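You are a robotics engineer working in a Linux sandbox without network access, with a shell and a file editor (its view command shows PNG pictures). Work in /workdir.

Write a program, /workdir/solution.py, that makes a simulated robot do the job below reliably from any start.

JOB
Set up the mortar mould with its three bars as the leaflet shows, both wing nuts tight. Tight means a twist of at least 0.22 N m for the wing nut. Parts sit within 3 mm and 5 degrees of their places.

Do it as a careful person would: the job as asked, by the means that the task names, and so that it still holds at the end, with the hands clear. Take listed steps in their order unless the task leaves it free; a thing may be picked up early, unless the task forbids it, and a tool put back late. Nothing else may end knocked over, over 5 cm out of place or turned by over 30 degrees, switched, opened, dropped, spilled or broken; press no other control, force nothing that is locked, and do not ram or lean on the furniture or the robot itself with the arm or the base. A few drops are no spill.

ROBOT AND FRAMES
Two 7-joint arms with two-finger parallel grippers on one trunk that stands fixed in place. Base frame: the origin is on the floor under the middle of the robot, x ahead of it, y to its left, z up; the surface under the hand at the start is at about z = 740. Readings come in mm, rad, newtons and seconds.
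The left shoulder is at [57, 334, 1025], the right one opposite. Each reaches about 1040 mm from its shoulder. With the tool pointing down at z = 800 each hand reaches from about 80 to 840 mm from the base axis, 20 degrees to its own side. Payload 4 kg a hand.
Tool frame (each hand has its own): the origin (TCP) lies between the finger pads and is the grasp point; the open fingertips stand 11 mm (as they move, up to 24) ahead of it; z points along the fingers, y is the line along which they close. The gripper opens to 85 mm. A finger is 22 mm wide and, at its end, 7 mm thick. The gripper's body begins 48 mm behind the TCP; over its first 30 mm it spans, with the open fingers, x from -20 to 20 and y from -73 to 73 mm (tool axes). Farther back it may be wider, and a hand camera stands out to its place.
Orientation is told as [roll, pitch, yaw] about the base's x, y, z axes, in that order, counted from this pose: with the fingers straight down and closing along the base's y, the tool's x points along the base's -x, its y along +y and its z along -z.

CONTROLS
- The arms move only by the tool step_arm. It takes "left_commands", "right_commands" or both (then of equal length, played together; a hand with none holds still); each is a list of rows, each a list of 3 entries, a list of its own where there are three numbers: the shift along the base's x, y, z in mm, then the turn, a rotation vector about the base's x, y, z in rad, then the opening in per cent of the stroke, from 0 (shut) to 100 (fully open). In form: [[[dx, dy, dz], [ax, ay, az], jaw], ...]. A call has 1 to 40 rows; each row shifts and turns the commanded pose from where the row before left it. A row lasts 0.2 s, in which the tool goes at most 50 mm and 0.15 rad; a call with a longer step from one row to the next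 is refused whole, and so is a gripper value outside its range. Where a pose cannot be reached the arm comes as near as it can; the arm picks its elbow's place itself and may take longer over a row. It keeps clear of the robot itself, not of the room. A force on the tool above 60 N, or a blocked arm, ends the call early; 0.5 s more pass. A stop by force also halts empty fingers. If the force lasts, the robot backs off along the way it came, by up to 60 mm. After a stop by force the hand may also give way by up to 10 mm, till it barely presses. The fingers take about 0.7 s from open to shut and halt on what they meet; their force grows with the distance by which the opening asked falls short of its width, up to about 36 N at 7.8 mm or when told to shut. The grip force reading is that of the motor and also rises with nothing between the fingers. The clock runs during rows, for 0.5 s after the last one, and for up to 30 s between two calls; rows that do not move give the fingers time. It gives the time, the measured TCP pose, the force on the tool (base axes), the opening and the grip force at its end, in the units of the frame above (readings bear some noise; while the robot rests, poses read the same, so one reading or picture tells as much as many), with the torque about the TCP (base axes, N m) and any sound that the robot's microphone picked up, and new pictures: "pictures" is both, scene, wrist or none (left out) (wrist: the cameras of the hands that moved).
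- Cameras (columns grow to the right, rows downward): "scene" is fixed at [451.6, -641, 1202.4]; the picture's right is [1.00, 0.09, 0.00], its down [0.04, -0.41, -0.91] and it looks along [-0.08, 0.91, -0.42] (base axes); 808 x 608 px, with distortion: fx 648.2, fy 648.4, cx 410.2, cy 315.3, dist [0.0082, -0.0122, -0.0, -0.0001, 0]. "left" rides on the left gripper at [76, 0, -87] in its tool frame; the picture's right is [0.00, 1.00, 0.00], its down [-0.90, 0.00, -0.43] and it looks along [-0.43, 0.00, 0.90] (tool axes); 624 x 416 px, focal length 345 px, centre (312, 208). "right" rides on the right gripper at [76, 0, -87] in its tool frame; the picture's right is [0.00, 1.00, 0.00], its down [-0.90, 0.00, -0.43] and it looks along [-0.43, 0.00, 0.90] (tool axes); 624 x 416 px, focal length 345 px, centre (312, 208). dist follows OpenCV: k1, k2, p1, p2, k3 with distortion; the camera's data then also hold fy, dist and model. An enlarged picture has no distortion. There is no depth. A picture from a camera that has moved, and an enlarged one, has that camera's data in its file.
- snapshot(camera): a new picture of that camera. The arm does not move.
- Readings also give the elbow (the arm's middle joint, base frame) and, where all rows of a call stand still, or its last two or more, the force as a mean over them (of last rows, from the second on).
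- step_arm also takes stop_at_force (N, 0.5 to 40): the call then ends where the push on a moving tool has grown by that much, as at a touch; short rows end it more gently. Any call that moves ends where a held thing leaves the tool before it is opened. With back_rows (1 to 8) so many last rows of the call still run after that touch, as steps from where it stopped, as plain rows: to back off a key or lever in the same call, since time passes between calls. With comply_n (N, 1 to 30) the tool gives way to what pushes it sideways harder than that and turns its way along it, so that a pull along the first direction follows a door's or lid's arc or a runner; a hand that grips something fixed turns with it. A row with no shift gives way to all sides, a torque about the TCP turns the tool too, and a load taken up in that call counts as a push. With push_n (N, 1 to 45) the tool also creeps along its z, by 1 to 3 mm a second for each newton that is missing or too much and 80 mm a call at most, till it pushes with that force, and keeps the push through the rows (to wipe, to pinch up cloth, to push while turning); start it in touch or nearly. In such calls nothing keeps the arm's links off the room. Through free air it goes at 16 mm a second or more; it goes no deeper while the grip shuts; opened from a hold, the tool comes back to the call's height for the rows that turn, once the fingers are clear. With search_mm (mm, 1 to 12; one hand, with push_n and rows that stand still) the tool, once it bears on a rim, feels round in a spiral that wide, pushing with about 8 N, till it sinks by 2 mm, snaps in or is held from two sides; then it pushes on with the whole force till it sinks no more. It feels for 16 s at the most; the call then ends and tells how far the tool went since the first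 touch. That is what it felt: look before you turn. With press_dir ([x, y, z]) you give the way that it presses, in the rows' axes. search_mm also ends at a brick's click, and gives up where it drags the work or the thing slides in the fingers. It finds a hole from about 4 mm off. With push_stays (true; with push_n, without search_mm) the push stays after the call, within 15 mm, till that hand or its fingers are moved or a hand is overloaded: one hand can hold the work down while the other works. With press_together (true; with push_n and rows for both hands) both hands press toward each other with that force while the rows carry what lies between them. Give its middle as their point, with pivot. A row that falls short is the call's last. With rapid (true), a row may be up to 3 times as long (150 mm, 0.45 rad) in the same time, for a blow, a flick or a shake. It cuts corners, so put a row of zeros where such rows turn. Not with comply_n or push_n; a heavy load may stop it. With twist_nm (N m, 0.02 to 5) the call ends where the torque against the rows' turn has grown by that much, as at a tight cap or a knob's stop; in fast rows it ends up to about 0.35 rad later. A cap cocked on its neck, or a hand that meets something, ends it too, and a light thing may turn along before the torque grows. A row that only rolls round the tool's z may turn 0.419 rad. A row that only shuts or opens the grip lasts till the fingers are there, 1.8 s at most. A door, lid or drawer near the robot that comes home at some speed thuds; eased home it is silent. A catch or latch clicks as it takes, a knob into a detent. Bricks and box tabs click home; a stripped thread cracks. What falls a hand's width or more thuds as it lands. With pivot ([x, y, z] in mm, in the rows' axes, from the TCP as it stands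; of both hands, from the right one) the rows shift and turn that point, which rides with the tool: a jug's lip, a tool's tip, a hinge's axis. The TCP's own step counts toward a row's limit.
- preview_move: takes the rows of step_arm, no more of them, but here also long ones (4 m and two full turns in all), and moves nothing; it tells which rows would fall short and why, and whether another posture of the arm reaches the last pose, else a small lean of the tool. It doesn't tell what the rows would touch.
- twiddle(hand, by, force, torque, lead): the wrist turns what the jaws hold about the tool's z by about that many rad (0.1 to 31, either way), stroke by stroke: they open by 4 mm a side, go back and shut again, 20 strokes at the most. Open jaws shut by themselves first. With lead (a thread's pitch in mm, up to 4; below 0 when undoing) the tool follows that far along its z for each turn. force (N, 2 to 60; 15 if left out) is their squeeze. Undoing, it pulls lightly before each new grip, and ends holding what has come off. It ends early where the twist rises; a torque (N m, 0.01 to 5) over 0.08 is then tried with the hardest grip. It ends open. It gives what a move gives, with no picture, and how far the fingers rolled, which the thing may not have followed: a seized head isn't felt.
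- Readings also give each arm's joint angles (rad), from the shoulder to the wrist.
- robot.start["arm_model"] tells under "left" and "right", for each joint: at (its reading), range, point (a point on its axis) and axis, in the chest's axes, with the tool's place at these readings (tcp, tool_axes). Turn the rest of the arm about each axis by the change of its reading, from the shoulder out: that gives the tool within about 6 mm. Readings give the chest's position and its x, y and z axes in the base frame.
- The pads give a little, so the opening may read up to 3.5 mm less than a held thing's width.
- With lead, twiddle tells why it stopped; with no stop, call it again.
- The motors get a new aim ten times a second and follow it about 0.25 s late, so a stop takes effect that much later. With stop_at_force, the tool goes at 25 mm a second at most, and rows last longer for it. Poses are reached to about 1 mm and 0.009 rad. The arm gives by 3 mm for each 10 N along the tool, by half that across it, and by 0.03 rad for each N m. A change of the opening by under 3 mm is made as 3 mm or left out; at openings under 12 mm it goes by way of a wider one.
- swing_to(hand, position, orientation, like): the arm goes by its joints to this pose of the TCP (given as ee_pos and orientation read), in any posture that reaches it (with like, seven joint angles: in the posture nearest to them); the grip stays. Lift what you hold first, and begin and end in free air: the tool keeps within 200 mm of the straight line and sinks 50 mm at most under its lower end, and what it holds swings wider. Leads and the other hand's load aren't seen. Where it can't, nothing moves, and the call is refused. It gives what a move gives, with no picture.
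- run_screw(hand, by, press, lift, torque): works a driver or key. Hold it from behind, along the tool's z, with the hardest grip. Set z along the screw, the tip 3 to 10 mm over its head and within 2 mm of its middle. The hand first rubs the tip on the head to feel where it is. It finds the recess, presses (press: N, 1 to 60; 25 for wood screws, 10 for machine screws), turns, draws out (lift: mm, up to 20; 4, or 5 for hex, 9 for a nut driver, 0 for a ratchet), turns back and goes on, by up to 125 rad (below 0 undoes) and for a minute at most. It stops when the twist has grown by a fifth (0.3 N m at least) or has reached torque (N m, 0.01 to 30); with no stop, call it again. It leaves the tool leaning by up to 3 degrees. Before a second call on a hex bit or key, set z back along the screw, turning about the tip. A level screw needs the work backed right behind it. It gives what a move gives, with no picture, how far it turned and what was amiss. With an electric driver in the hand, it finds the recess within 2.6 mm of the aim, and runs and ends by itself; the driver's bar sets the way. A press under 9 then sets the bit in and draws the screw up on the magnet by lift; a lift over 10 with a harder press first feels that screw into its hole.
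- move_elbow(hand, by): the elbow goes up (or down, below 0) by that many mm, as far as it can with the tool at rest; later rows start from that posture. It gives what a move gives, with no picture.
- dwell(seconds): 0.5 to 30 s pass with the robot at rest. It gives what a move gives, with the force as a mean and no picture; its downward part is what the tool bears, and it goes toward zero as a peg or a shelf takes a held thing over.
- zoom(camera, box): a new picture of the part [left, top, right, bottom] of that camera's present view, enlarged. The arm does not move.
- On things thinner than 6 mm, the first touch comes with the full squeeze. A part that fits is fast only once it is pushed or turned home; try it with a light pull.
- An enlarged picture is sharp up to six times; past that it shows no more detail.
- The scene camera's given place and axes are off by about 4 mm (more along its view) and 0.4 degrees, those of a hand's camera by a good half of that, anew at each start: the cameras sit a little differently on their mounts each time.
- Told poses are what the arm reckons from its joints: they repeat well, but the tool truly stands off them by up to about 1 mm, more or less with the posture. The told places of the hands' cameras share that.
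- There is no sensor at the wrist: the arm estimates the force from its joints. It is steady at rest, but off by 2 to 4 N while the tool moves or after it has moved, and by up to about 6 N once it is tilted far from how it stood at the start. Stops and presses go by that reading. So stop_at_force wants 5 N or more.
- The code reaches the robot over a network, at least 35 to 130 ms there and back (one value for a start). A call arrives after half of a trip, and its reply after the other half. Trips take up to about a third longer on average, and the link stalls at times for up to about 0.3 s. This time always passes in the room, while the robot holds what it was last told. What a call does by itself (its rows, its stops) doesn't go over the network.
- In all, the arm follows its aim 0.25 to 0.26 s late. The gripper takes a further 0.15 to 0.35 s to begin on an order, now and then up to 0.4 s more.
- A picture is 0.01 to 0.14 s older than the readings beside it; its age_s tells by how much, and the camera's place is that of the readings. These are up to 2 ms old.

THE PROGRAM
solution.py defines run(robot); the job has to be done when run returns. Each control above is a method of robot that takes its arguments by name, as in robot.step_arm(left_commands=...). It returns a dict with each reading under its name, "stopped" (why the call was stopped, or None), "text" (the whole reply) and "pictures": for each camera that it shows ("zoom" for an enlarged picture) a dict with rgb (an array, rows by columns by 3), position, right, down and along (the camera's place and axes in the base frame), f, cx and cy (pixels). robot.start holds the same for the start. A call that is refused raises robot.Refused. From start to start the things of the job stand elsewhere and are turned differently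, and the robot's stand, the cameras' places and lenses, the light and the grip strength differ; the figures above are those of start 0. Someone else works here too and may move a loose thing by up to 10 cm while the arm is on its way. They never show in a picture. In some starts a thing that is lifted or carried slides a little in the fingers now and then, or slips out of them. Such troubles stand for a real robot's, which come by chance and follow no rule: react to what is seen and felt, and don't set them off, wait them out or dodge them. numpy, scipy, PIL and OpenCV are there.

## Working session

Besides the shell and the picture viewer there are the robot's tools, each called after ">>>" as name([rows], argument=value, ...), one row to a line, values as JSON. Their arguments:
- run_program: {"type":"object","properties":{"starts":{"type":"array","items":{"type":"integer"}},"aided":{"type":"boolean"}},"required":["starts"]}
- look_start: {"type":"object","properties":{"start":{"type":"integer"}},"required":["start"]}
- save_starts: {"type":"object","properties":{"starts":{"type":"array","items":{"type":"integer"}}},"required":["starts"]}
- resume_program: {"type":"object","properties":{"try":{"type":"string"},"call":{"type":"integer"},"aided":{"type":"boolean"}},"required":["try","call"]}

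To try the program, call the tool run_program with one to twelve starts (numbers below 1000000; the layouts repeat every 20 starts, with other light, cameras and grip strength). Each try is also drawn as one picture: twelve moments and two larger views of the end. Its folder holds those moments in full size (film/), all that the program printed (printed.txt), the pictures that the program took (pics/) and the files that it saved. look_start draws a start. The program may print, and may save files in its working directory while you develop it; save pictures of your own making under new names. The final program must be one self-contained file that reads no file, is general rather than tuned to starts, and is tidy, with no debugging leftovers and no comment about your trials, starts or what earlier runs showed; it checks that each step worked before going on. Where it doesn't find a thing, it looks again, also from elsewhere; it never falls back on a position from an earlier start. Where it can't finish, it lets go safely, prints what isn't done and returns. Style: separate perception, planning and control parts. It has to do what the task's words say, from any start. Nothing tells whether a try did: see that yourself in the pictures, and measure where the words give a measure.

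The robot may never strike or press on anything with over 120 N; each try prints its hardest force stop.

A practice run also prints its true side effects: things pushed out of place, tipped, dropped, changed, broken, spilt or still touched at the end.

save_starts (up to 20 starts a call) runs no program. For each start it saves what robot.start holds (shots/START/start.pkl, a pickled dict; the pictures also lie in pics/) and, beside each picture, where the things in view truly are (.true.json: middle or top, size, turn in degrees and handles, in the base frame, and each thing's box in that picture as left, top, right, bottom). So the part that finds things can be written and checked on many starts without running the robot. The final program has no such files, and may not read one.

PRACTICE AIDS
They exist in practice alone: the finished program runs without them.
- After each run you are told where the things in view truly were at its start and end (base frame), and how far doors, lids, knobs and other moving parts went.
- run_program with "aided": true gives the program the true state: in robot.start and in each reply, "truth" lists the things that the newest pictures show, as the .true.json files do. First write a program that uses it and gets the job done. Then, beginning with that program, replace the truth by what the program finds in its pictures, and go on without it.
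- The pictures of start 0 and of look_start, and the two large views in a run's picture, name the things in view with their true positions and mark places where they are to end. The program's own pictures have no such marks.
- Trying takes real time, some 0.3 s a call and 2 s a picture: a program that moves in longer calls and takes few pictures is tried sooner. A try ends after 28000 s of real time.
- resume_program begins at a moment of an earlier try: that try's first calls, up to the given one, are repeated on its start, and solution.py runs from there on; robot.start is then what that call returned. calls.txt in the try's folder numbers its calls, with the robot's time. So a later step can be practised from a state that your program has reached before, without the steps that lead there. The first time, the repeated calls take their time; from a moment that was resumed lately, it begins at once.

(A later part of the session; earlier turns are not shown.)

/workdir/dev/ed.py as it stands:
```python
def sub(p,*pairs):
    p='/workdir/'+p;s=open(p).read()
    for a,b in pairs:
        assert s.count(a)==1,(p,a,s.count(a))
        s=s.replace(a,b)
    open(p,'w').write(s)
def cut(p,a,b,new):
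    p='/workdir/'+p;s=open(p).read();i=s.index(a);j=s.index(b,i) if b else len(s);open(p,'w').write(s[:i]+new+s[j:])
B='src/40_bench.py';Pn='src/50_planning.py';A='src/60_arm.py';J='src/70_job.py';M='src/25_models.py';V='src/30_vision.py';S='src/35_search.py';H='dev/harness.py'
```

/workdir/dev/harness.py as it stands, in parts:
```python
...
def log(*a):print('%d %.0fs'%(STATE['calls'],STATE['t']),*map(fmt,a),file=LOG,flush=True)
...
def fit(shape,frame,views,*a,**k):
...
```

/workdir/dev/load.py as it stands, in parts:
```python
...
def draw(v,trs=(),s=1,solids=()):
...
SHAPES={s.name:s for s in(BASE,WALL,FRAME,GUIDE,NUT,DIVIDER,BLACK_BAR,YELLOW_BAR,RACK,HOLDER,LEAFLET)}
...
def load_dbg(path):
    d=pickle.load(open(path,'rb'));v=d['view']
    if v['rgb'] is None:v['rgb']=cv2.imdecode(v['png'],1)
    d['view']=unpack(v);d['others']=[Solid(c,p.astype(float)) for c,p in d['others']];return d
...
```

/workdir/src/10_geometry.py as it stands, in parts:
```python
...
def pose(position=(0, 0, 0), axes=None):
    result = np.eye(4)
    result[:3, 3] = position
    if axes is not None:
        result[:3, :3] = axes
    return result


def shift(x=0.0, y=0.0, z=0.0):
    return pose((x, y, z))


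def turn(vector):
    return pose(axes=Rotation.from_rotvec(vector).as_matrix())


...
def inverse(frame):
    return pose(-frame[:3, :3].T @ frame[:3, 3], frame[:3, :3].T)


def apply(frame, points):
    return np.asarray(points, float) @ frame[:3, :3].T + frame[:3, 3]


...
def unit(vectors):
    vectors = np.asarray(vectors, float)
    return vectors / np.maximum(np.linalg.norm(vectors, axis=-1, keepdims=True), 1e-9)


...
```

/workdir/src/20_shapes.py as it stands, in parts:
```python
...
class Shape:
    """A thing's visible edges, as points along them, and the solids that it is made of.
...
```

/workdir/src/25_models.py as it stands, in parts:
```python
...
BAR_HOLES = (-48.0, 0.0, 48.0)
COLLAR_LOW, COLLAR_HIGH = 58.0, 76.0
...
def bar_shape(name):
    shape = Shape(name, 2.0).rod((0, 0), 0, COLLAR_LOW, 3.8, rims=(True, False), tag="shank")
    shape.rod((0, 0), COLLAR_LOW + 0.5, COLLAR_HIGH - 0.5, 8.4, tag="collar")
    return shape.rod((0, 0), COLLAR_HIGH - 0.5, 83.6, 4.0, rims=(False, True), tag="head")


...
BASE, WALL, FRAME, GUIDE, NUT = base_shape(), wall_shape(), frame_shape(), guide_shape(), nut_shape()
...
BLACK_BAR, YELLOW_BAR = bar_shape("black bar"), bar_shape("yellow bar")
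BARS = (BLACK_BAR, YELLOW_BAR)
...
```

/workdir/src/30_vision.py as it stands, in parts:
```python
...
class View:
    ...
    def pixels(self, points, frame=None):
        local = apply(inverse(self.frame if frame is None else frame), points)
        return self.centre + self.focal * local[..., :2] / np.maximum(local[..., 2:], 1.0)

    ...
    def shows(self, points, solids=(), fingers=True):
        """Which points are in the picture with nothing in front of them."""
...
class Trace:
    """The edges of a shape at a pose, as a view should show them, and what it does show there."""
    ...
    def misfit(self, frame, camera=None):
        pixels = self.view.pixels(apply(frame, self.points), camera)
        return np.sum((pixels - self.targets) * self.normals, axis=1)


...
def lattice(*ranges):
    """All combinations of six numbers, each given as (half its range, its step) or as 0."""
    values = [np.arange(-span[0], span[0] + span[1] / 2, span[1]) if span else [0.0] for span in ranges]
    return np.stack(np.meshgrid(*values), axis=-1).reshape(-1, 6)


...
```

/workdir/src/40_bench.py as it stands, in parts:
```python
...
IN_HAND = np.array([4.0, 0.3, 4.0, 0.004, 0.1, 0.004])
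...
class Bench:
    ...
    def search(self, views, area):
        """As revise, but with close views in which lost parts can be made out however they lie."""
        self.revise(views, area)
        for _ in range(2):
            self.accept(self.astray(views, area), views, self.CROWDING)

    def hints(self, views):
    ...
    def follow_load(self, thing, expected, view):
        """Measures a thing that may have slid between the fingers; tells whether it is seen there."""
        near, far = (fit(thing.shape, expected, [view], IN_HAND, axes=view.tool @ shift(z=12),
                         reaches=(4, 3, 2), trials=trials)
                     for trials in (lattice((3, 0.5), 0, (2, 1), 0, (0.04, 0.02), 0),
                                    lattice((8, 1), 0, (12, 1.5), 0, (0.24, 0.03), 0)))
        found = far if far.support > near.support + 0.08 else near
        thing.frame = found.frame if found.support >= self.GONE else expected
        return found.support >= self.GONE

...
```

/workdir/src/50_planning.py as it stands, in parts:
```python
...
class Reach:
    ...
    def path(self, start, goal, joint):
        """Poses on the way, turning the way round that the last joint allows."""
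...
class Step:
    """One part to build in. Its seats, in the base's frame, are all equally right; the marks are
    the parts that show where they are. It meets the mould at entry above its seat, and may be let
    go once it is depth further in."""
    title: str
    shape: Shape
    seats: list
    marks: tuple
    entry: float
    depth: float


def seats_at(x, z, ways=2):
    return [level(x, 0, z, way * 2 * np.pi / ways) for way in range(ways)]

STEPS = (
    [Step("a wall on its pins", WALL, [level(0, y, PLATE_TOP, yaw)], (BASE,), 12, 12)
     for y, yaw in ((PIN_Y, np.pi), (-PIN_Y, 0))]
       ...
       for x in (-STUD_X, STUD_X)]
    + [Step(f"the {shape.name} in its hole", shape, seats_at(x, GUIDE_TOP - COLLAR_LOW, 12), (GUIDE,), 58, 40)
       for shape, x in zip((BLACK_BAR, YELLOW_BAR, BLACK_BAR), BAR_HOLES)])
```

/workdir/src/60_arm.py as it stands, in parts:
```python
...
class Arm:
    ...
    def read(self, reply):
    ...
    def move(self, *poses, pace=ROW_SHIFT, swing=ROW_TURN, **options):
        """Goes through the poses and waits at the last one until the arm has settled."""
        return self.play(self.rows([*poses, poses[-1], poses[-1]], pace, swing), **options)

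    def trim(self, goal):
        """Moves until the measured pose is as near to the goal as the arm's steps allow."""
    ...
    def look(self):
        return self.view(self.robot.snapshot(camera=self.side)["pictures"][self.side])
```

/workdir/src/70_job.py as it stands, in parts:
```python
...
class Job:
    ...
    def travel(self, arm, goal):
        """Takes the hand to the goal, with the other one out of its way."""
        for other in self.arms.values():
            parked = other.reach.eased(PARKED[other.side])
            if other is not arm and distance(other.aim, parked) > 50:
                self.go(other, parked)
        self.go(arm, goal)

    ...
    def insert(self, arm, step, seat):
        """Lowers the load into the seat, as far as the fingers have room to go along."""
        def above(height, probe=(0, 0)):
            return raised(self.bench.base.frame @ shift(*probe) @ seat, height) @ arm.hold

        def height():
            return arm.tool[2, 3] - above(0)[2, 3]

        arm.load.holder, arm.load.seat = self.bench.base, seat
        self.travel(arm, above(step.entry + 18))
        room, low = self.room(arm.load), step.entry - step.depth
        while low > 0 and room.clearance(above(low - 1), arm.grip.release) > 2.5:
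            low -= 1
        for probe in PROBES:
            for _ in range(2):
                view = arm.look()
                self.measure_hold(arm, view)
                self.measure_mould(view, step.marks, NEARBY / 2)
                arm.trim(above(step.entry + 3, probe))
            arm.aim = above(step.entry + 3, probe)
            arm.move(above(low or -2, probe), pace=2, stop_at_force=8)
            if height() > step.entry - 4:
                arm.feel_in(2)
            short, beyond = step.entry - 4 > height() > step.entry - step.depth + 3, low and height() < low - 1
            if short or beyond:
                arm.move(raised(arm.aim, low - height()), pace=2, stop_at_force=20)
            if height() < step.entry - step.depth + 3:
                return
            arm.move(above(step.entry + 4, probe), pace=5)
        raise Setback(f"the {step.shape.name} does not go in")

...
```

View /tmp/a.png

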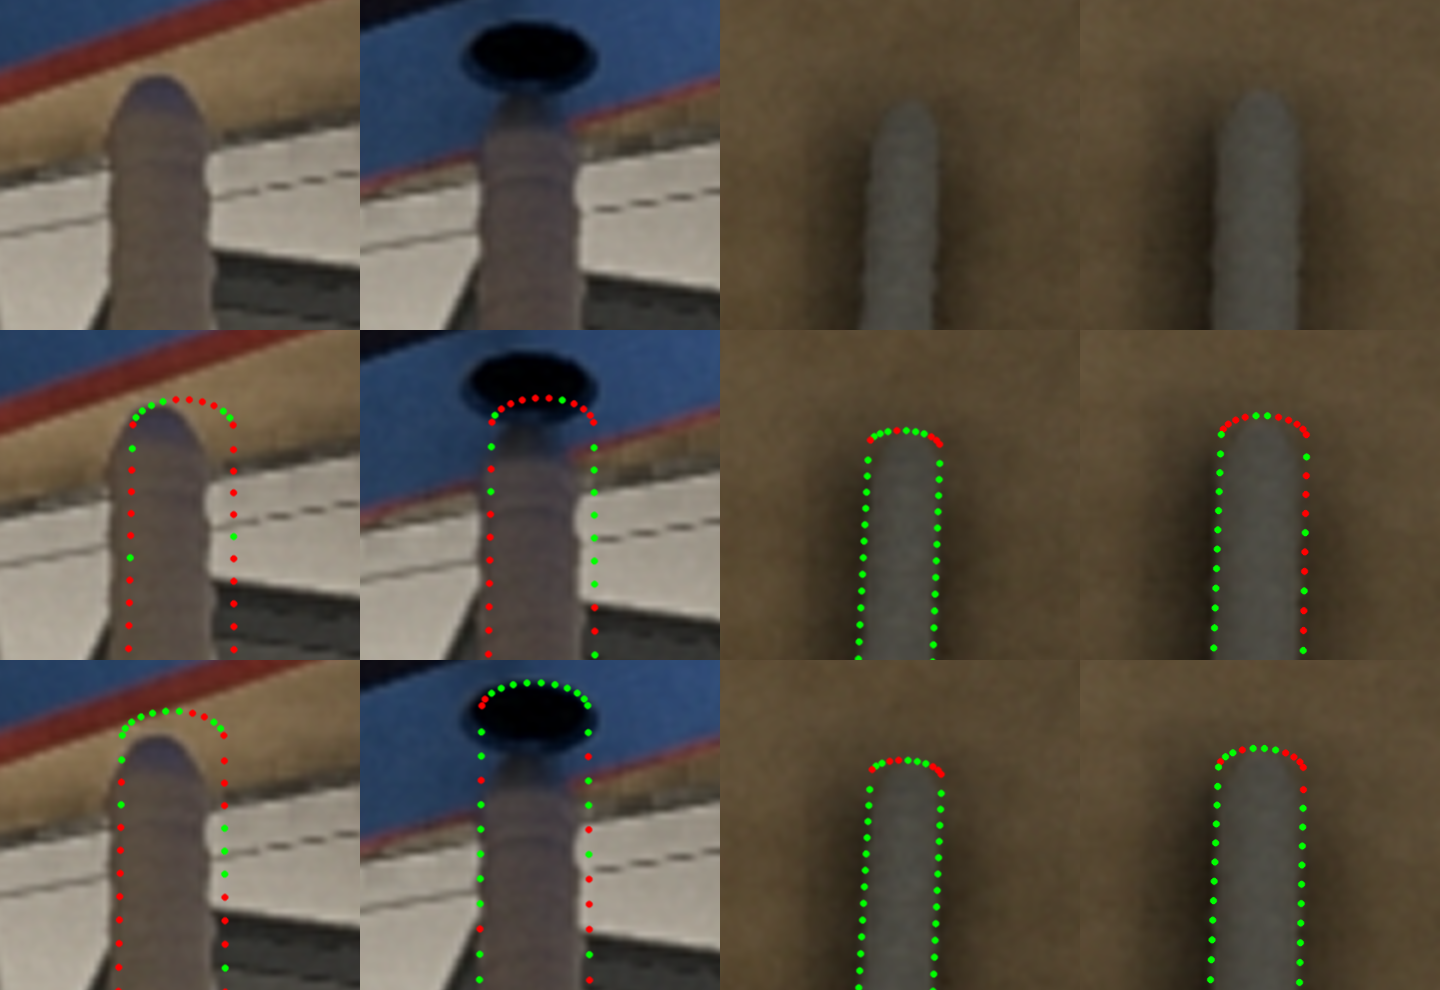

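```bash
cd /workdir && cat > /tmp/a.py <<'E'
exec(open('/workdir/dev/load.py').read())
import re
D=[]
for f in sorted(_g.glob('runs/0[23]*/log.txt')):
    if not os.path.exists(f[:-7]+'dbg'):continue
    last=None
    for l in open(f):
        m=re.match(r'(\d+) \S+ +#(\d+) follow (black|yellow) bar sup (\S+)',l)
        if m and float(m[4])>.6:
            try:d=load_dbg(f[:-7]+'dbg/%03d.pkl'%int(m[2]))
            except Exception:continue
            if abs(d['result'][2,2])<.3 and d['view'].shows(d['result'][None,:3,3],d['others'])[0]:D.append(d)
    if len(D)>30:break
print(len(D))
def mk(L,r,z0=0):
    s=Shape('b',2.0)
    s.rod((0,0),z0,L,r,3.7,rims=(True,False),tag='tip').rod((0,0),L,COLLAR_LOW,3.8,rims=(False,False),tag='shank')
    s.rod((0,0),COLLAR_LOW+.5,COLLAR_HIGH-.5,8.4,tag='collar');return s.rod((0,0),COLLAR_HIGH-.5,83.6,4.0,rims=(False,True),tag='head')
base=mk(5,2)
for d in D:d['fit']=fit(base,d['result'],[d['view']],NEARBY,d['others']).frame
for L in (3,4,5,6,8):
  row=[]
  for r in (1.2,1.6,2,2.4,2.8):
    s=mk(L,r);e=[];e2=[]
    for d in D:
        t=Trace(d['view'],s,d['fit']).search(3);m=np.abs(t.misfit(d['fit']))
        e+=list(np.where(t.weights>0,m,3)[t.tags=='tip']);e2+=list(np.where(t.weights>0,m,3)[t.tags=='tiprim'])
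    row.append('%.2f/%.2f'%(np.median(e),np.median(e2)))
  print(L,*row)
E
OMP_NUM_THREADS=1 python3 /tmp/a.py; grep -n "tags\|tag=" src/*.py | grep -v "^src/2[05]" 
```

```text
34
3 0.72/0.74 0.37/0.44 0.20/0.18 0.41/0.33 0.71/0.63
4 1.01/0.83 0.66/0.44 0.33/0.22 0.24/0.33 0.33/0.65
5 1.28/0.83 0.95/0.47 0.63/0.24 0.36/0.32 0.36/0.69
6 1.49/0.86 1.13/0.47 0.87/0.25 0.51/0.33 0.42/0.68
8 1.60/0.87 1.31/0.51 1.00/0.25 0.73/0.35 0.47/0.64
src/30_vision.py:82:        points, tangents, tags = shape.outline(apply(inverse(frame), view.frame[:3, 3]),
src/30_vision.py:86:        self.points, self.tags = points[keep], tags[keep]
```

```bash
cd /workdir && cat > /tmp/a.py <<'E'
exec(open('/workdir/dev/load.py').read())
import re
from collections import defaultdict
R=defaultdict(list)
AX={'wall':1,'divider':0,'hopper frame':1,'bar guide':1}
def snap(shape,frame,tool):
    h=inverse(tool)@frame;c=np.array([0,0,12.])
    if shape in BARS or shape is NUT and abs(h[1,2])<.3:
        a=h[:3,2];w=np.cross(a,unit(a*(1,0,1)))
    else:
        a=h[:3,np.argmax(np.abs(h[1,:3]))];w=np.cross(a*np.sign(a[1]),Y)
    return tool@pose(c)@turn(w)@pose(-c)@h,np.linalg.norm(w)
for f in sorted(_g.glob('runs/0[23]*/log.txt')):
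    if not os.path.exists(f[:-7]+'dbg'):continue
    fresh=False
    for l in open(f):
        if 'picked' in l:fresh=True
        m=re.match(r'(\d+) \S+ +#(\d+) follow_load',l)
        if m and fresh:
            fresh=False
            try:d=load_dbg(f[:-7]+'dbg/%03d.pkl'%int(m[2]))
            except Exception:continue
            s=SHAPES[d['shape']];v=d['view']
            if len(R[s.name])>45:continue
            fr,w=snap(s,d['frame'],v.tool)
            o=[fit(s,x,[v],IN_HAND,axes=v.tool@shift(z=12),reaches=(4,3,2),trials=lattice((3,.5),0,(2,1),0,(.04,.02),0)).support for x in (d['frame'],fr)]
            R[s.name].append((w*1000,*o))
for k,r in R.items():
    r=np.array(r);big=r[r[:,0]>12];print(k,len(r),'mrad med %.0f max %.0f'%(np.median(r[:,0]),r[:,0].max()),'sup %.3f -> %.3f'%tuple(r[:,1:].mean(0)),'| big',len(big),big[:,1:].mean(0) if len(big) else '')
E
python3 - <<'E'
exec(open('/workdir/dev/ed.py').read())
sub(M,('''    shape = Shape(name, 2.0).rod((0, 0), 0, COLLAR_LOW, 3.8, rims=(True, False), tag="shank")
''','''    shape = Shape(name, 2.0).rod((0, 0), 0, 3, 2.0, 3.8, rims=(True, False), tag="tip")
    shape.rod((0, 0), 3, COLLAR_LOW, 3.8, rims=(False, False), tag="shank")
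'''))
E
OMP_NUM_THREADS=1 python3 /tmp/a.py
```

```text
wall 46 mrad med 4 max 10 sup 0.886 -> 0.891 | big 0 
divider 46 mrad med 4 max 17 sup 0.819 -> 0.821 | big 1 [0.85 0.86]
hopper frame 34 mrad med 4 max 11 sup 0.927 -> 0.926 | big 0 
bar guide 36 mrad med 3 max 9 sup 0.826 -> 0.826 | big 0 
wing nut 46 mrad med 2 max 8 sup 0.724 -> 0.726 | big 0 
black bar 43 mrad med 3 max 10 sup 0.672 -> 0.674 | big 0 
yellow bar 23 mrad med 2 max 11 sup 0.795 -> 0.800 | big 0 
```

```bash
cd /workdir && python3 - <<'E'
s=open('/tmp/a.py').read();s=s[:s.index("for f in sorted")]
s+='''
T=lattice((3,.5),0,(2,1),0,(.04,.02),0)
d=load_dbg('runs/036_start8/dbg/005.pkl');d2=load_dbg('runs/036_start8/dbg/008.pkl');v=d['view'];v2=d2['view']
fr,w=snap(YELLOW_BAR,d['frame'],v.tool);print(w)
for name,x in (('raw',d['frame']),('snap',fr)):
  for sp in (.004,.01,.02):
    S=np.array([4,.3,4,sp,.1,sp]);f=fit(YELLOW_BAR,x,[v],S,axes=v.tool@shift(z=12),reaches=(4,3,2),trials=T)
    e=v2.tool@inverse(v.tool)@f.frame;g=fit(YELLOW_BAR,e,[v2],S,axes=v2.tool@shift(z=12),reaches=(4,3,2),trials=T)
    print(name,sp,'%.2f'%f.support,six(inverse(d['frame'])@f.frame).round(1),'%.2f'%g.support,six(inverse(e)@g.frame).round(1))
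'''
open('/tmp/b.py','w').write(s)
E
python3 /tmp/b.py
```

```text
0.0027579797150865267
raw 0.004 0.62 [ -0.1   1.5  -0.1  33.9 -14.4  -0.9] 0.66 [ 0.4  1.4 -0.1 19.9 -8.3 -0.2]
raw 0.01 0.82 [-1.1  1.6 -0.1 44.2  1.2 -0.6] 0.84 [-0.4 -0.3 -0.   3.9  1.7  0.8]
raw 0.02 0.84 [-1.2  1.6 -0.2 47.8  2.6  0.1] 0.80 [-0.5 -0.8 -0.  -3.2  3.3  0.4]
snap 0.004 0.64 [ -0.3   1.5  -0.1  34.9 -12.1  -0.8] 0.69 [ 0.4  1.4 -0.1 20.4 -8.2 -0.2]
snap 0.01 0.82 [-1.1  1.6 -0.1 44.9  1.4 -0.5] 0.81 [-0.7 -1.  -0.  -3.   5.3  0.6]
snap 0.02 0.84 [-1.2  1.6 -0.2 48.1  2.5  0.1] 0.81 [-0.6 -0.9 -0.  -4.3  3.9  0.3]
```

```bash
cd /workdir && cat > /tmp/b.py <<'E'
exec(open('/workdir/dev/load.py').read())
import re
T=lattice((3,.5),0,(2,1),0,(.04,.02),0)
out=[]
for f in sorted(_g.glob('runs/0[23]*/log.txt')):
    if not os.path.exists(f[:-7]+'dbg'):continue
    seq=None
    for l in open(f):
        if 'picked' in l:seq=[]
        m=re.match(r'(\d+) \S+ +#(\d+) follow_load (black|yellow)',l)
        if m and seq is not None:seq.append(int(m[2]))
        if 'inserted' in l and seq and len(seq)>=4:
            try:d,d2=(load_dbg(f[:-7]+'dbg/%03d.pkl'%i) for i in (seq[0],seq[2]))
            except Exception:continue
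            v,v2=d['view'],d2['view'];lean=(inverse(v.tool)@d['frame'])[0,2];row=[lean]
            for sp in (.004,.012):
                S=np.array([4,.3,4,sp,.1,sp]);a=fit(YELLOW_BAR,d['frame'],[v],S,axes=v.tool@shift(z=12),reaches=(4,3,2),trials=T)
                e=v2.tool@inverse(v.tool)@a.frame;g=fit(YELLOW_BAR,e,[v2],S,axes=v2.tool@shift(z=12),reaches=(4,3,2),trials=T)
                row+=[a.support,g.support,np.linalg.norm((inverse(v2.tool@inverse(v.tool)@d['frame'])@g.frame)[:2,3]),np.linalg.norm((inverse(e)@g.frame)[:2,3])]
            out.append(row+[np.linalg.norm((inverse(v2.tool@inverse(v.tool)@d['frame'])@d2['result'])[:2,3])]);seq=None
o=np.array(out);print(len(o))
for lo,hi in((-1,-.6),(-.6,-.35),(-.35,-.1),(-.1,.1),(.1,.35),(.35,.6),(.6,1)):
    s=o[(o[:,0]>lo)&(o[:,0]<=hi)]
    if len(s):print(lo,hi,len(s),s.mean(0)[1:],'max',s.max(0)[[3,4,7,8,9]])
E
OMP_NUM_THREADS=1 python3 /tmp/b.py
```

```text
62
-1 -0.6 10 [0.76 0.77 1.78 1.08 0.8  0.79 1.72 0.96 5.87] max [5.24 5.21 5.26 5.22 8.77]
-0.6 -0.35 1 [0.37 0.43 7.18 4.31 0.36 0.42 7.22 4.25 1.68] max [7.18 4.31 7.22 4.25 1.68]
-0.35 -0.1 3 [0.79 0.79 3.83 0.62 0.79 0.8  3.86 0.62 1.74] max [4.44 0.73 4.4  0.75 2.06]
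-0.1 0.1 34 [0.68 0.71 1.76 0.52 0.73 0.75 1.94 0.56 1.3 ] max [6.08 6.06 7.38 6.29 3.95]
0.1 0.35 8 [0.73 0.74 1.19 0.69 0.76 0.77 1.17 0.76 1.64] max [3.94 3.25 3.75 3.52 5.31]
0.35 0.6 2 [0.8  0.78 1.64 0.43 0.8  0.78 1.58 0.39 1.64] max [2.96 0.48 2.82 0.52 2.96]
0.6 1 4 [0.81 0.78 1.5  0.28 0.82 0.79 1.78 0.66 2.  ] max [3.08 0.72 2.89 1.77 3.67]
```

```bash
cd /workdir && sed -i 's/shape.rod((0, 0), 3, COLLAR_LOW, 3.8, rims=(False, False), tag="shank")/shape.rod((0, 0), 3, COLLAR_LOW, 3.8, rims=(True, False), tag="shank")/' src/25_models.py && OMP_NUM_THREADS=1 python3 /tmp/b.py
```

```text
62
-1 -0.6 10 [0.72 0.75 1.63 0.93 0.76 0.77 1.54 1.24 5.87] max [2.88 2.47 2.62 4.05 8.77]
-0.6 -0.35 1 [0.36 0.4  4.5  6.78 0.36 0.41 4.5  6.82 1.68] max [4.5  6.78 4.5  6.82 1.68]
-0.35 -0.1 3 [0.77 0.79 1.47 1.78 0.77 0.79 1.5  1.74 1.74] max [3.75 4.93 3.76 4.93 2.06]
-0.1 0.1 34 [0.68 0.69 1.04 0.97 0.75 0.73 1.33 0.91 1.3 ] max [2.9  3.49 6.27 3.45 3.95]
0.1 0.35 8 [0.73 0.76 1.87 1.88 0.76 0.76 1.45 1.43 1.64] max [6.24 6.99 3.86 4.11 5.31]
0.35 0.6 2 [0.8  0.78 1.64 0.43 0.8  0.78 1.58 0.39 1.64] max [2.96 0.48 2.82 0.52 2.96]
0.6 1 4 [0.75 0.75 2.49 1.16 0.76 0.75 2.67 1.21 2.  ] max [4.17 2.71 4.25 2.85 3.67]
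```

```bash
cd /workdir && cat > /tmp/c.py <<'E'
exec(open('/workdir/dev/load.py').read())
import re
C=[]
for f in sorted(_g.glob('runs/0[23]*/log.txt')):
    if not os.path.exists(f[:-7]+'dbg'):continue
    seq=None
    for l in open(f):
        if 'picked' in l:seq=[];felt=0
        m=re.match(r'(\d+) \S+ +#(\d+) follow_load (black|yellow)',l)
        if m and seq is not None:seq.append(int(m[2]))
        if 'search [' in l:felt=1
        if 'inserted' in l and seq and len(seq)>=4:
            try:d,d2=(load_dbg(f[:-7]+'dbg/%03d.pkl'%i) for i in (seq[0],seq[2]))
            except Exception:continue
            C.append((f[5:-8]+':%d'%seq[0],felt,d,d2));seq=None
def fl(shape,e,v,S1,S2,T1):
    near,far=(fit(shape,e,[v],S,axes=v.tool@shift(z=12),reaches=(4,3,2),trials=T) for S,T in((S1,T1),(S2,lattice((8,1),0,(12,1.5),0,(.24,.03),0))))
    return far if far.support>near.support+.08 else near
S=np.array([4,.3,4,.012,.1,.012]);T=lattice((3,.5),0,(2,1),0,(.04,.02),0)
ims=[]
for name,felt,d,d2 in C:
    v,v2=d['view'],d2['view'];s=SHAPES[d['shape']];tipx=lambda fr,v:(inverse(v.tool)@fr)[0,3]-(inverse(d['view'].tool)@d['frame'])[0,3]
    a=fl(s,d['frame'],v,S,S,T);e=v2.tool@inverse(v.tool)@a.frame;g=fl(s,e,v2,S,S,T)
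    r=(tipx(d2['frame'],v2),tipx(d2['result'],v2),tipx(a.frame,v),tipx(g.frame,v2))
    if max(map(abs,r))>2.2 or felt:
        print(name,s.name[0],'felt',felt,'lean %.2f'%(inverse(v.tool)@d['frame'])[0,2],'old %.1f %.1f new %.1f %.1f'%r,'sup %.2f %.2f'%(a.support,g.support))
        if max(map(abs,r[2:]))>2.5:
            for vv,fr in((v,a.frame),(v2,g.frame)):
                q=vv.pixels(apply(fr,np.array([[0,0,25.]])))[0];ims.append(cv2.putText(cv2.getRectSubPix(draw(vv,[Trace(vv,s,fr).search(2)],3),(170,400),(q[0]*3,q[1]*3)),name[1:3]+name[9:],(2,12),0,.45,(255,255,255)))
while len(ims)%10:ims.append(ims[0]*0)
cv2.imwrite('/tmp/a.png',np.vstack([np.hstack(ims[i:i+10]) for i in range(0,min(30,len(ims)),10)]))
E
OMP_NUM_THREADS=1 python3 /tmp/c.py
```

```text
022_start4:161 b felt 0 lean 0.71 old -4.3 -5.1 new -5.1 -5.8 sup 0.64 0.68
024_start11:161 b felt 0 lean -0.00 old -2.3 -0.4 new -1.3 1.0 sup 0.75 0.68
024_start4:193 b felt 0 lean 0.26 old 1.5 2.5 new 0.2 2.6 sup 0.63 0.69
024_start4:217 b felt 0 lean 0.26 old 2.8 4.3 new 4.9 5.5 sup 0.63 0.63
025_start1:172 b felt 0 lean -0.25 old -1.4 2.0 new -0.3 4.1 sup 0.73 0.80
028_start12:364 b felt 1 lean -0.83 old -2.6 -3.5 new 0.9 0.2 sup 0.68 0.68
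028_start14:243 b felt 1 lean -0.82 old -0.4 -3.3 new 0.8 0.1 sup 0.66 0.65
028_start14:256 y felt 1 lean -0.80 old -2.6 -4.0 new -0.1 -1.4 sup 0.72 0.81
029_start16:277 b felt 0 lean -0.00 old -3.6 -1.9 new -3.4 -3.1 sup 0.70 0.72
029_start18:232 b felt 0 lean 0.00 old -0.9 1.3 new -0.5 2.9 sup 0.80 0.73
029_start18:257 b felt 0 lean -0.50 old -0.5 3.2 new -0.1 5.8 sup 0.36 0.41
029_start18:274 b felt 1 lean -0.83 old -1.7 -4.1 new -0.5 -0.6 sup 0.76 0.74
029_start19:284 b felt 0 lean 0.00 old -6.3 -3.9 new -6.4 -5.7 sup 0.54 0.62
029_start19:295 y felt 0 lean 0.00 old -2.2 -2.4 new -1.1 -1.2 sup 0.75 0.74
029_start19:309 b felt 1 lean 0.71 old -3.8 -4.9 new -4.0 -5.2 sup 0.74 0.72
030_start13:258 b felt 0 lean 0.00 old -4.2 -1.6 new -3.2 -0.5 sup 0.58 0.52
030_start13:280 b felt 0 lean 0.01 old -3.8 -2.3 new -3.5 -3.1 sup 0.69 0.65
030_start2:335 b felt 0 lean 0.00 old -2.4 -0.7 new -1.4 0.7 sup 0.75 0.64
030_start2:358 b felt 1 lean -0.82 old -2.1 -4.4 new 0.1 -0.4 sup 0.78 0.77
030_start2:369 b felt 0 lean 0.50 old -2.5 -2.9 new -2.5 -2.8 sup 0.86 0.85
030_start3:337 y felt 1 lean -0.84 old -1.1 -3.6 new 0.2 0.1 sup 0.86 0.86
030_start3:406 b felt 1 lean -0.83 old -2.6 -3.9 new -0.4 -0.6 sup 0.79 0.79
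030_start6:254 b felt 0 lean 0.00 old -1.2 -1.4 new 0.2 2.3 sup 0.66 0.74
030_start6:288 b felt 0 lean -0.00 old -3.7 -2.5 new -2.9 -2.8 sup 0.68 0.65
034_start8:3 y felt 0 lean -0.71 old -3.3 -2.8 new 0.1 0.5 sup 0.81 0.82
036_start8:5 y felt 1 lean -0.69 old 1.8 6.2 new 2.4 -0.5 sup 0.72 0.80
```

View /tmp/a.png

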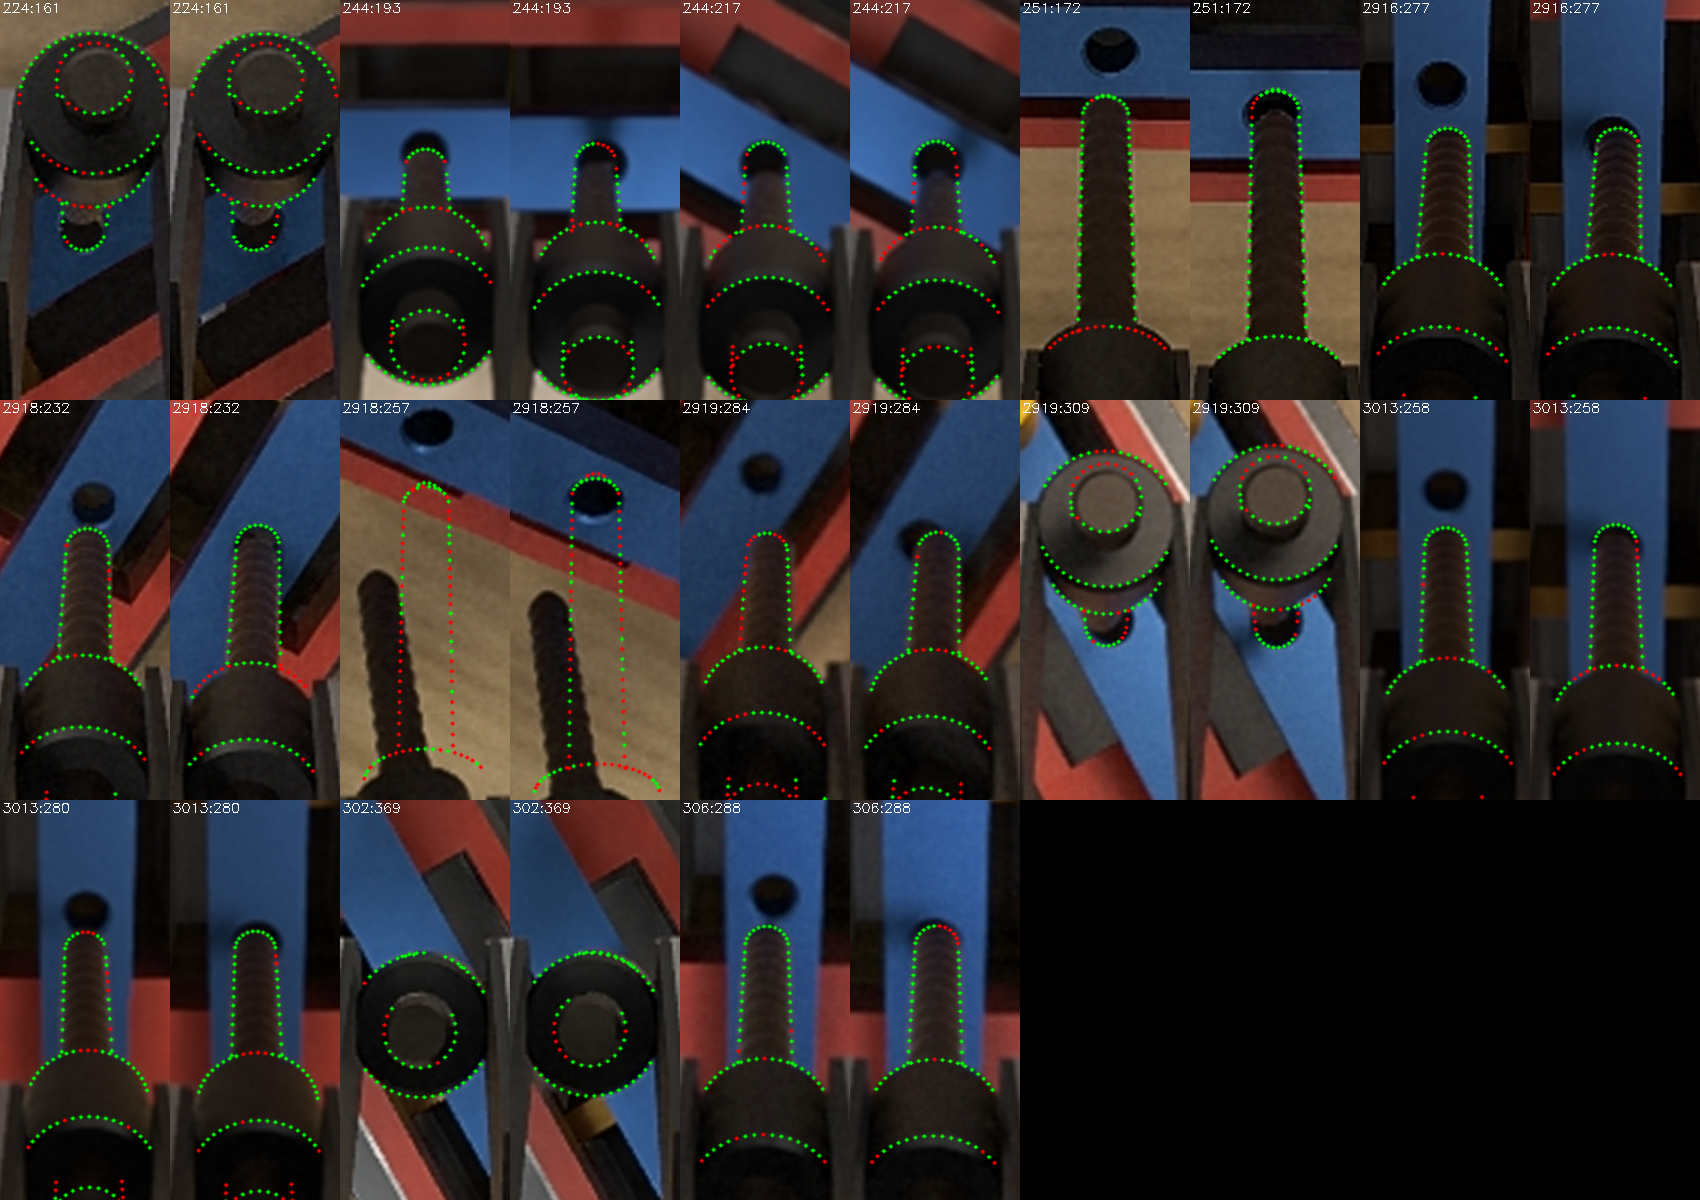

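```bash
cd /workdir && cat runs/0{25,28,29,30}*/log.txt | awk '/# *[0-9]+ follow_load/ {l=$0; sub(/ \[.*/,"",l); n=split(l,a," "); s=a[n-1]; if(k++%2){print $5,(s>p?s:p)}; p=s}' | sort -k1,1 -k2,2n | awk '{if(++c[$1]<=9)r[$1]=r[$1]" "$2} END{for(x in r)print x,c[x],r[x]}'
cat > /tmp/e.py <<'E'
exec(open('/workdir/dev/ed.py').read())
sub(Pn,('''    go once it is depth further in."""''','''    go once it is depth further in. On the way it is looked at over the spot vantage, counted from the seat."""'''),
('''    depth: float

''','''    depth: float
    vantage: tuple = (0, 0)

'''),
('''(GUIDE,), 58, 40)
''','''(GUIDE,), 58, 40,
            BESIDE_HOLE) for shape, x in zip((BLACK_BAR, YELLOW_BAR, BLACK_BAR), BAR_HOLES)])
'''),
('''       for shape, x in zip((BLACK_BAR, YELLOW_BAR, BLACK_BAR), BAR_HOLES)])
''',''),
('''STEPS = (
''','''BESIDE_HOLE = (20, 0)  # A bar's tip cannot be told from the dark hole behind it.
STEPS = (
'''))
sub(J,('self.travel(arm, above(step.entry + 18))','self.travel(arm, above(step.entry + 18, step.vantage))'),
('''            for _ in range(2):
                view = arm.look()
''','''            for spot in (step.vantage, probe):
                view = arm.look()
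'''),
('''                arm.trim(above(step.entry + 3, probe))
''','''                arm.trim(above(step.entry + 3, spot))
'''),
('''            arm.move(above(step.entry + 4, probe), pace=5)
''','''            arm.move(above(step.entry + 4, probe), above(step.entry + 4, step.vantage), pace=5)
'''),
('def above(height, probe=(0, 0)):','def above(height, spot=(0, 0)):'),('@ shift(*probe) @ seat','@ shift(*spot) @ seat'))
sub(B,('''        near, far = (fit(thing.shape, expected, [view], IN_HAND, axes''','''        spread = IN_HAND * (1, 1, 1, 3, 1, 3) if thing.shape in BARS else IN_HAND
        near, far = (fit(thing.shape, expected, [view], spread, axes'''))
E
python3 /tmp/e.py; tail -22 src/50_planning.py
```

```text
divider 204  0.45 0.48 0.66 0.68 0.69 0.71 0.71 0.71 0.73
hopper 44  0.89 0.90 0.90 0.91 0.91 0.91 0.92 0.92 0.93
yellow 36  0.55 0.58 0.62 0.66 0.69 0.73 0.75 0.75 0.76
wing 168  0.29 0.32 0.53 0.54 0.55 0.55 0.55 0.55 0.56
wall 124  0.63 0.63 0.81 0.82 0.84 0.84 0.85 0.85 0.85
black 100  0.38 0.41 0.42 0.43 0.43 0.46 0.51 0.54 0.55
bar 40  0.78 0.78 0.78 0.79 0.79 0.79 0.80 0.82 0.82
    seats: list
    marks: tuple
    entry: float
    depth: float
    vantage: tuple = (0, 0)


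def seats_at(x, z, ways=2):
    return [level(x, 0, z, way * 2 * np.pi / ways) for way in range(ways)]


BESIDE_HOLE = (20, 0)  # A bar's tip cannot be told from the dark hole behind it.
STEPS = (
    [Step("a wall on its pins", WALL, [level(0, y, PLATE_TOP, yaw)], (BASE,), 12, 12)
     for y, yaw in ((PIN_Y, np.pi), (-PIN_Y, 0))]
    + [Step("a divider in its grooves", DIVIDER, seats_at(x, PLATE_TOP), (WALL,), 40, 18) for x in GROOVES]
    + [Step("the hopper frame", FRAME, seats_at(0, WALL_TOP), (BASE, WALL), 44, 44),
       Step("the bar guide", GUIDE, seats_at(0, FRAME_TOP), (BASE, FRAME), 28, 28)]
    + [Step("a wing nut on its stud", NUT, seats_at(x, GUIDE_TOP, 12), (BASE, FRAME, GUIDE), 16, 9.5)
       for x in (-STUD_X, STUD_X)]
    + [Step(f"the {shape.name} in its hole", shape, seats_at(x, GUIDE_TOP - COLLAR_LOW, 12), (GUIDE,), 58, 40,
            BESIDE_HOLE) for shape, x in zip((BLACK_BAR, YELLOW_BAR, BLACK_BAR), BAR_HOLES)])
```

```bash
cd /workdir && cp -r src src_old6 && cat src/10_geometry.py; sed -n '1,/class Shape/p' src/20_shapes.py; cat src/35_search.py
```

```text
"""Sets up the mortar mould: walls, dividers, hopper frame, bar guide, wing nuts and bars.

Lengths are in mm, angles in rad and poses are 4x4 matrices in the robot's base frame.
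"""
import itertools
from contextlib import suppress
from dataclasses import dataclass, field, replace
from functools import cached_property, lru_cache, partial

import cv2
import numpy as np
from scipy import ndimage
from scipy.spatial import ConvexHull
from scipy.spatial.transform import Rotation

# ======================================================================================
# Geometry
# ======================================================================================

X, Y, Z = np.eye(3)
DEG = np.pi / 180


def pose(position=(0, 0, 0), axes=None):
    result = np.eye(4)
    result[:3, 3] = position
    if axes is not None:
        result[:3, :3] = axes
    return result


def shift(x=0.0, y=0.0, z=0.0):
    return pose((x, y, z))


def turn(vector):
    return pose(axes=Rotation.from_rotvec(vector).as_matrix())


def level(x, y, z, yaw):
    return shift(x, y, z) @ turn(yaw * Z)


def nudges(sixes):
    """For each row, the pose of a shift (first three numbers) and a rotation vector (last three)."""
    frames = np.tile(np.eye(4), (len(sixes), 1, 1))
    frames[:, :3, :3], frames[:, :3, 3] = Rotation.from_rotvec(sixes[:, 3:]).as_matrix(), sixes[:, :3]
    return frames


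def inverse(frame):
    return pose(-frame[:3, :3].T @ frame[:3, 3], frame[:3, :3].T)


def apply(frame, points):
    return np.asarray(points, float) @ frame[:3, :3].T + frame[:3, 3]


def apply_all(frames, points):
    return points @ frames[:, :3, :3].transpose(0, 2, 1) + frames[:, None, :3, 3]


def place_of(frame):
    return frame[:3, 3].copy()


def yaw_of(frame):
    return np.arctan2(frame[1, 0], frame[0, 0])


def turn_between(first, second):
    return Rotation.from_matrix(second[:3, :3] @ first[:3, :3].T).as_rotvec()


def angle_between(first, second):
    return np.linalg.norm(turn_between(first, second))


def distance(first, second):
    return np.linalg.norm(first[:3, 3] - second[:3, 3])


def wrap(angle, period=2 * np.pi):
    return (angle + period / 2) % period - period / 2


def unit(vectors):
    vectors = np.asarray(vectors, float)
    return vectors / np.maximum(np.linalg.norm(vectors, axis=-1, keepdims=True), 1e-9)


class Solid:
    """A convex body, given by its corners."""

    def __init__(self, corners, planes=None):
        self.corners = np.asarray(corners, float)
        if planes is None:
            planes = np.unique(ConvexHull(self.corners).equations.round(5), axis=0)
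        self.planes = planes

    def moved(self, frame):
        return Solid(apply(frame, self.corners), self.planes @ inverse(frame))

    def gap(self, points):
        """How far the points are outside (a lower bound; below 0 inside)."""
        return (points @ self.planes[:, :3].T + self.planes[:, 3]).max(axis=-1)

    def entry(self, eye, points, margin=0.0):
        """The share of the way from the eye to each point that is clear of the body, grown by the margin."""
        start = self.planes[:, :3] @ eye + self.planes[:, 3] - margin
        slope = (points - eye) @ self.planes[:, :3].T
        slope[np.abs(slope) < 1e-9] = 1e-9
        cut = -start / slope
        enters = np.where(slope < 0, cut, 0.0).max(axis=1)
        leaves = np.where(slope > 0, cut, 1.0).min(axis=1)
        return np.where(enters < leaves, enters, 1.0)


def block(xs, ys, zs):
    return Solid(list(itertools.product(xs, ys, zs)))


def drum(radius, zs):
    return Solid([(radius * np.cos(angle), radius * np.sin(angle), z)
                  for angle in np.arange(12) * np.pi / 6 for z in zs])


def rectangle(half_x, half_y, x=0.0, y=0.0):
    return [(x - half_x, y - half_y), (x + half_x, y - half_y),
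            (x + half_x, y + half_y), (x - half_x, y + half_y)]


# ======================================================================================
# Models of the parts and of the gripper
# ======================================================================================


class Shape:


# ======================================================================================
# Perception: finding things on the table
# ======================================================================================

# Tints are log(red / green) and log(blue / green), counted from those of the wooden table.
TINTS = {"wood": (0.0, 0.0), "grey": (-0.15, 0.26), "red": (0.76, 0.11), "blue": (-0.64, 0.72),
         "brass": (0.07, -0.33), "yellow": (0.07, -1.0)}


def wood_colour(views):
    colours = np.vstack([log_colours(view.rgb)[::4, ::4].reshape(-1, 3) for view in views])
    red, blue, light = colours.T
    woody = (red > 0.02) & (red < 0.5) & (blue < -0.15) & (blue > -0.8) & (light > 4.0)
    return np.median(colours[woody], axis=0)


def tint_share(colours, names):
    """How surely each colour is one of the named tints, from 0 to 1."""
    if names == ("white",):
        return tint_share(colours, ("grey",)) * np.clip(1 + 4 * colours[..., 2], 0, 1)
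    away = {name: np.linalg.norm(colours[..., :2] - tint, axis=-1) for name, tint in TINTS.items()}
    wanted = np.min([away[name] for name in names], axis=0)
    other = np.min([away[name] for name in away if name not in names], axis=0)
    return np.clip(0.5 + (other - wanted) / 0.25, 0, 1)


def footprint(outlines, yaw, cell, half):
    """The share of each cell of a square grid that the turned convex outlines cover."""
    fine = 4
    mask = np.zeros((fine * (2 * half + 1),) * 2, np.uint8)
    for corners in outlines:
        spots = (np.array(corners) @ turn(yaw * Z)[:2, :2].T / cell + half + 0.5) * fine - 0.5
        cv2.fillConvexPoly(mask, cv2.convexHull(np.round(spots).astype(np.int32)), 1)
    return cv2.resize(mask.astype(np.float32), None, fx=1 / fine, fy=1 / fine,
                      interpolation=cv2.INTER_AREA)


@dataclass(eq=False)
class Stance:
    """One way in which a shape rests on a level surface, and how it then looks from above."""
    shape: Shape
    tints: tuple
    height: float
    period: float = np.pi
    rest: np.ndarray = field(default_factory=pose)
    cell: float = 2.5

    @cached_property
    def outlines(self):
        return [solid.corners[:, :2] for solid in self.shape.solids_at(self.rest)]

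    @cached_property
    def radius(self):
        return np.linalg.norm(np.vstack(self.outlines), axis=1).max()

    def chart(self, views, grid):
        return plan_view(views, grid, self.tints)

    def template(self, yaw, half):
        inside = footprint(self.outlines, yaw, self.cell, half)
        around = cv2.dilate(inside, cv2.getStructuringElement(cv2.MORPH_ELLIPSE, (7, 7))) - inside
        edges = edge_field(cv2.GaussianBlur(inside, (0, 0), 0.6), 0.6)
        return np.dstack([inside / inside.sum(), around / around.sum(),
                          2 * edges / np.linalg.norm(edges, axis=2).sum()]).astype(np.float32) / 4


class BoardStance(Stance):
    """The leaning leaflet is told by the white margin at its foot, with wood in front of it."""

    outlines, apron = [rectangle(210, 8, y=10)], [rectangle(210, 8, y=-10)]

    def chart(self, views, grid):
        return np.dstack([plan_view(views, grid, tints)[..., 0] for tints in (self.tints, ("wood",))])

    def template(self, yaw, half):
        strips = np.dstack([footprint(part, yaw, self.cell, half) for part in (self.outlines, self.apron)])
        return strips / strips.sum()


def plan_view(views, grid, tints):
    """For points of a level plane: whether all views show the tints there, whether some view
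    shows something else, and the edges on which the views agree."""
    points = grid.reshape(-1, 3)
    count, share, other = np.zeros((3, *grid.shape[:2]), np.float32)
    edges = np.zeros((*grid.shape[:2], 2), np.float32)
    for view in views:
        seen = view.shows(points).reshape(count.shape)
        if not seen.any():
            continue
        colours = view.colours(view.pixels(grid), view.tints)
        here = tint_share(colours, tints)
        count += seen
        share += seen * here
        other = np.maximum(other, seen * (1 - here))
        edges += ndimage.binary_erosion(seen)[..., None] * edge_field(colours * (1, 1, 0.5), 0.15)
    votes = np.maximum(count, 1)
    return np.dstack([(2 * share - count) / votes, (2 * other - 1) * (count > 0),
                      edges / votes[..., None]]).astype(np.float32)


def level_grid(area, height, cell, border=0):
    xs, ys = (np.arange(low - border * cell, high + (border + 1) * cell, cell) for low, high in zip(*area))
    return np.dstack([*np.meshgrid(xs, ys), np.full((len(ys), len(xs)), height)])


def candidates(stance, views, area, floor, count):
    """The poses within the area (low and high corner) that match the plan view best."""
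    half = int(stance.radius / stance.cell) + 5
    grid = level_grid(area, floor + stance.height, stance.cell, half)
    chart, grid = stance.chart(views, grid), grid[half:-half, half:-half]
    steps = int(np.ceil(stance.period / min(1.6 * stance.cell / stance.radius, 12 * DEG)))
    best, best_yaw = np.full(grid.shape[:2], -9.0), 0.0
    for yaw in np.arange(steps) * stance.period / steps:
        score = cv2.matchTemplate(chart, stance.template(yaw, half), cv2.TM_CCORR)
        best, best_yaw = np.maximum(best, score), np.where(score > best, yaw, best_yaw)
    peaks = best == ndimage.maximum_filter(best, int(16 / stance.cell) | 1)
    return [(best[peaks][index], level(*grid[peaks][index, :2], floor, best_yaw[peaks][index]) @ stance.rest)
            for index in np.argsort(-best[peaks])[:count]]
```

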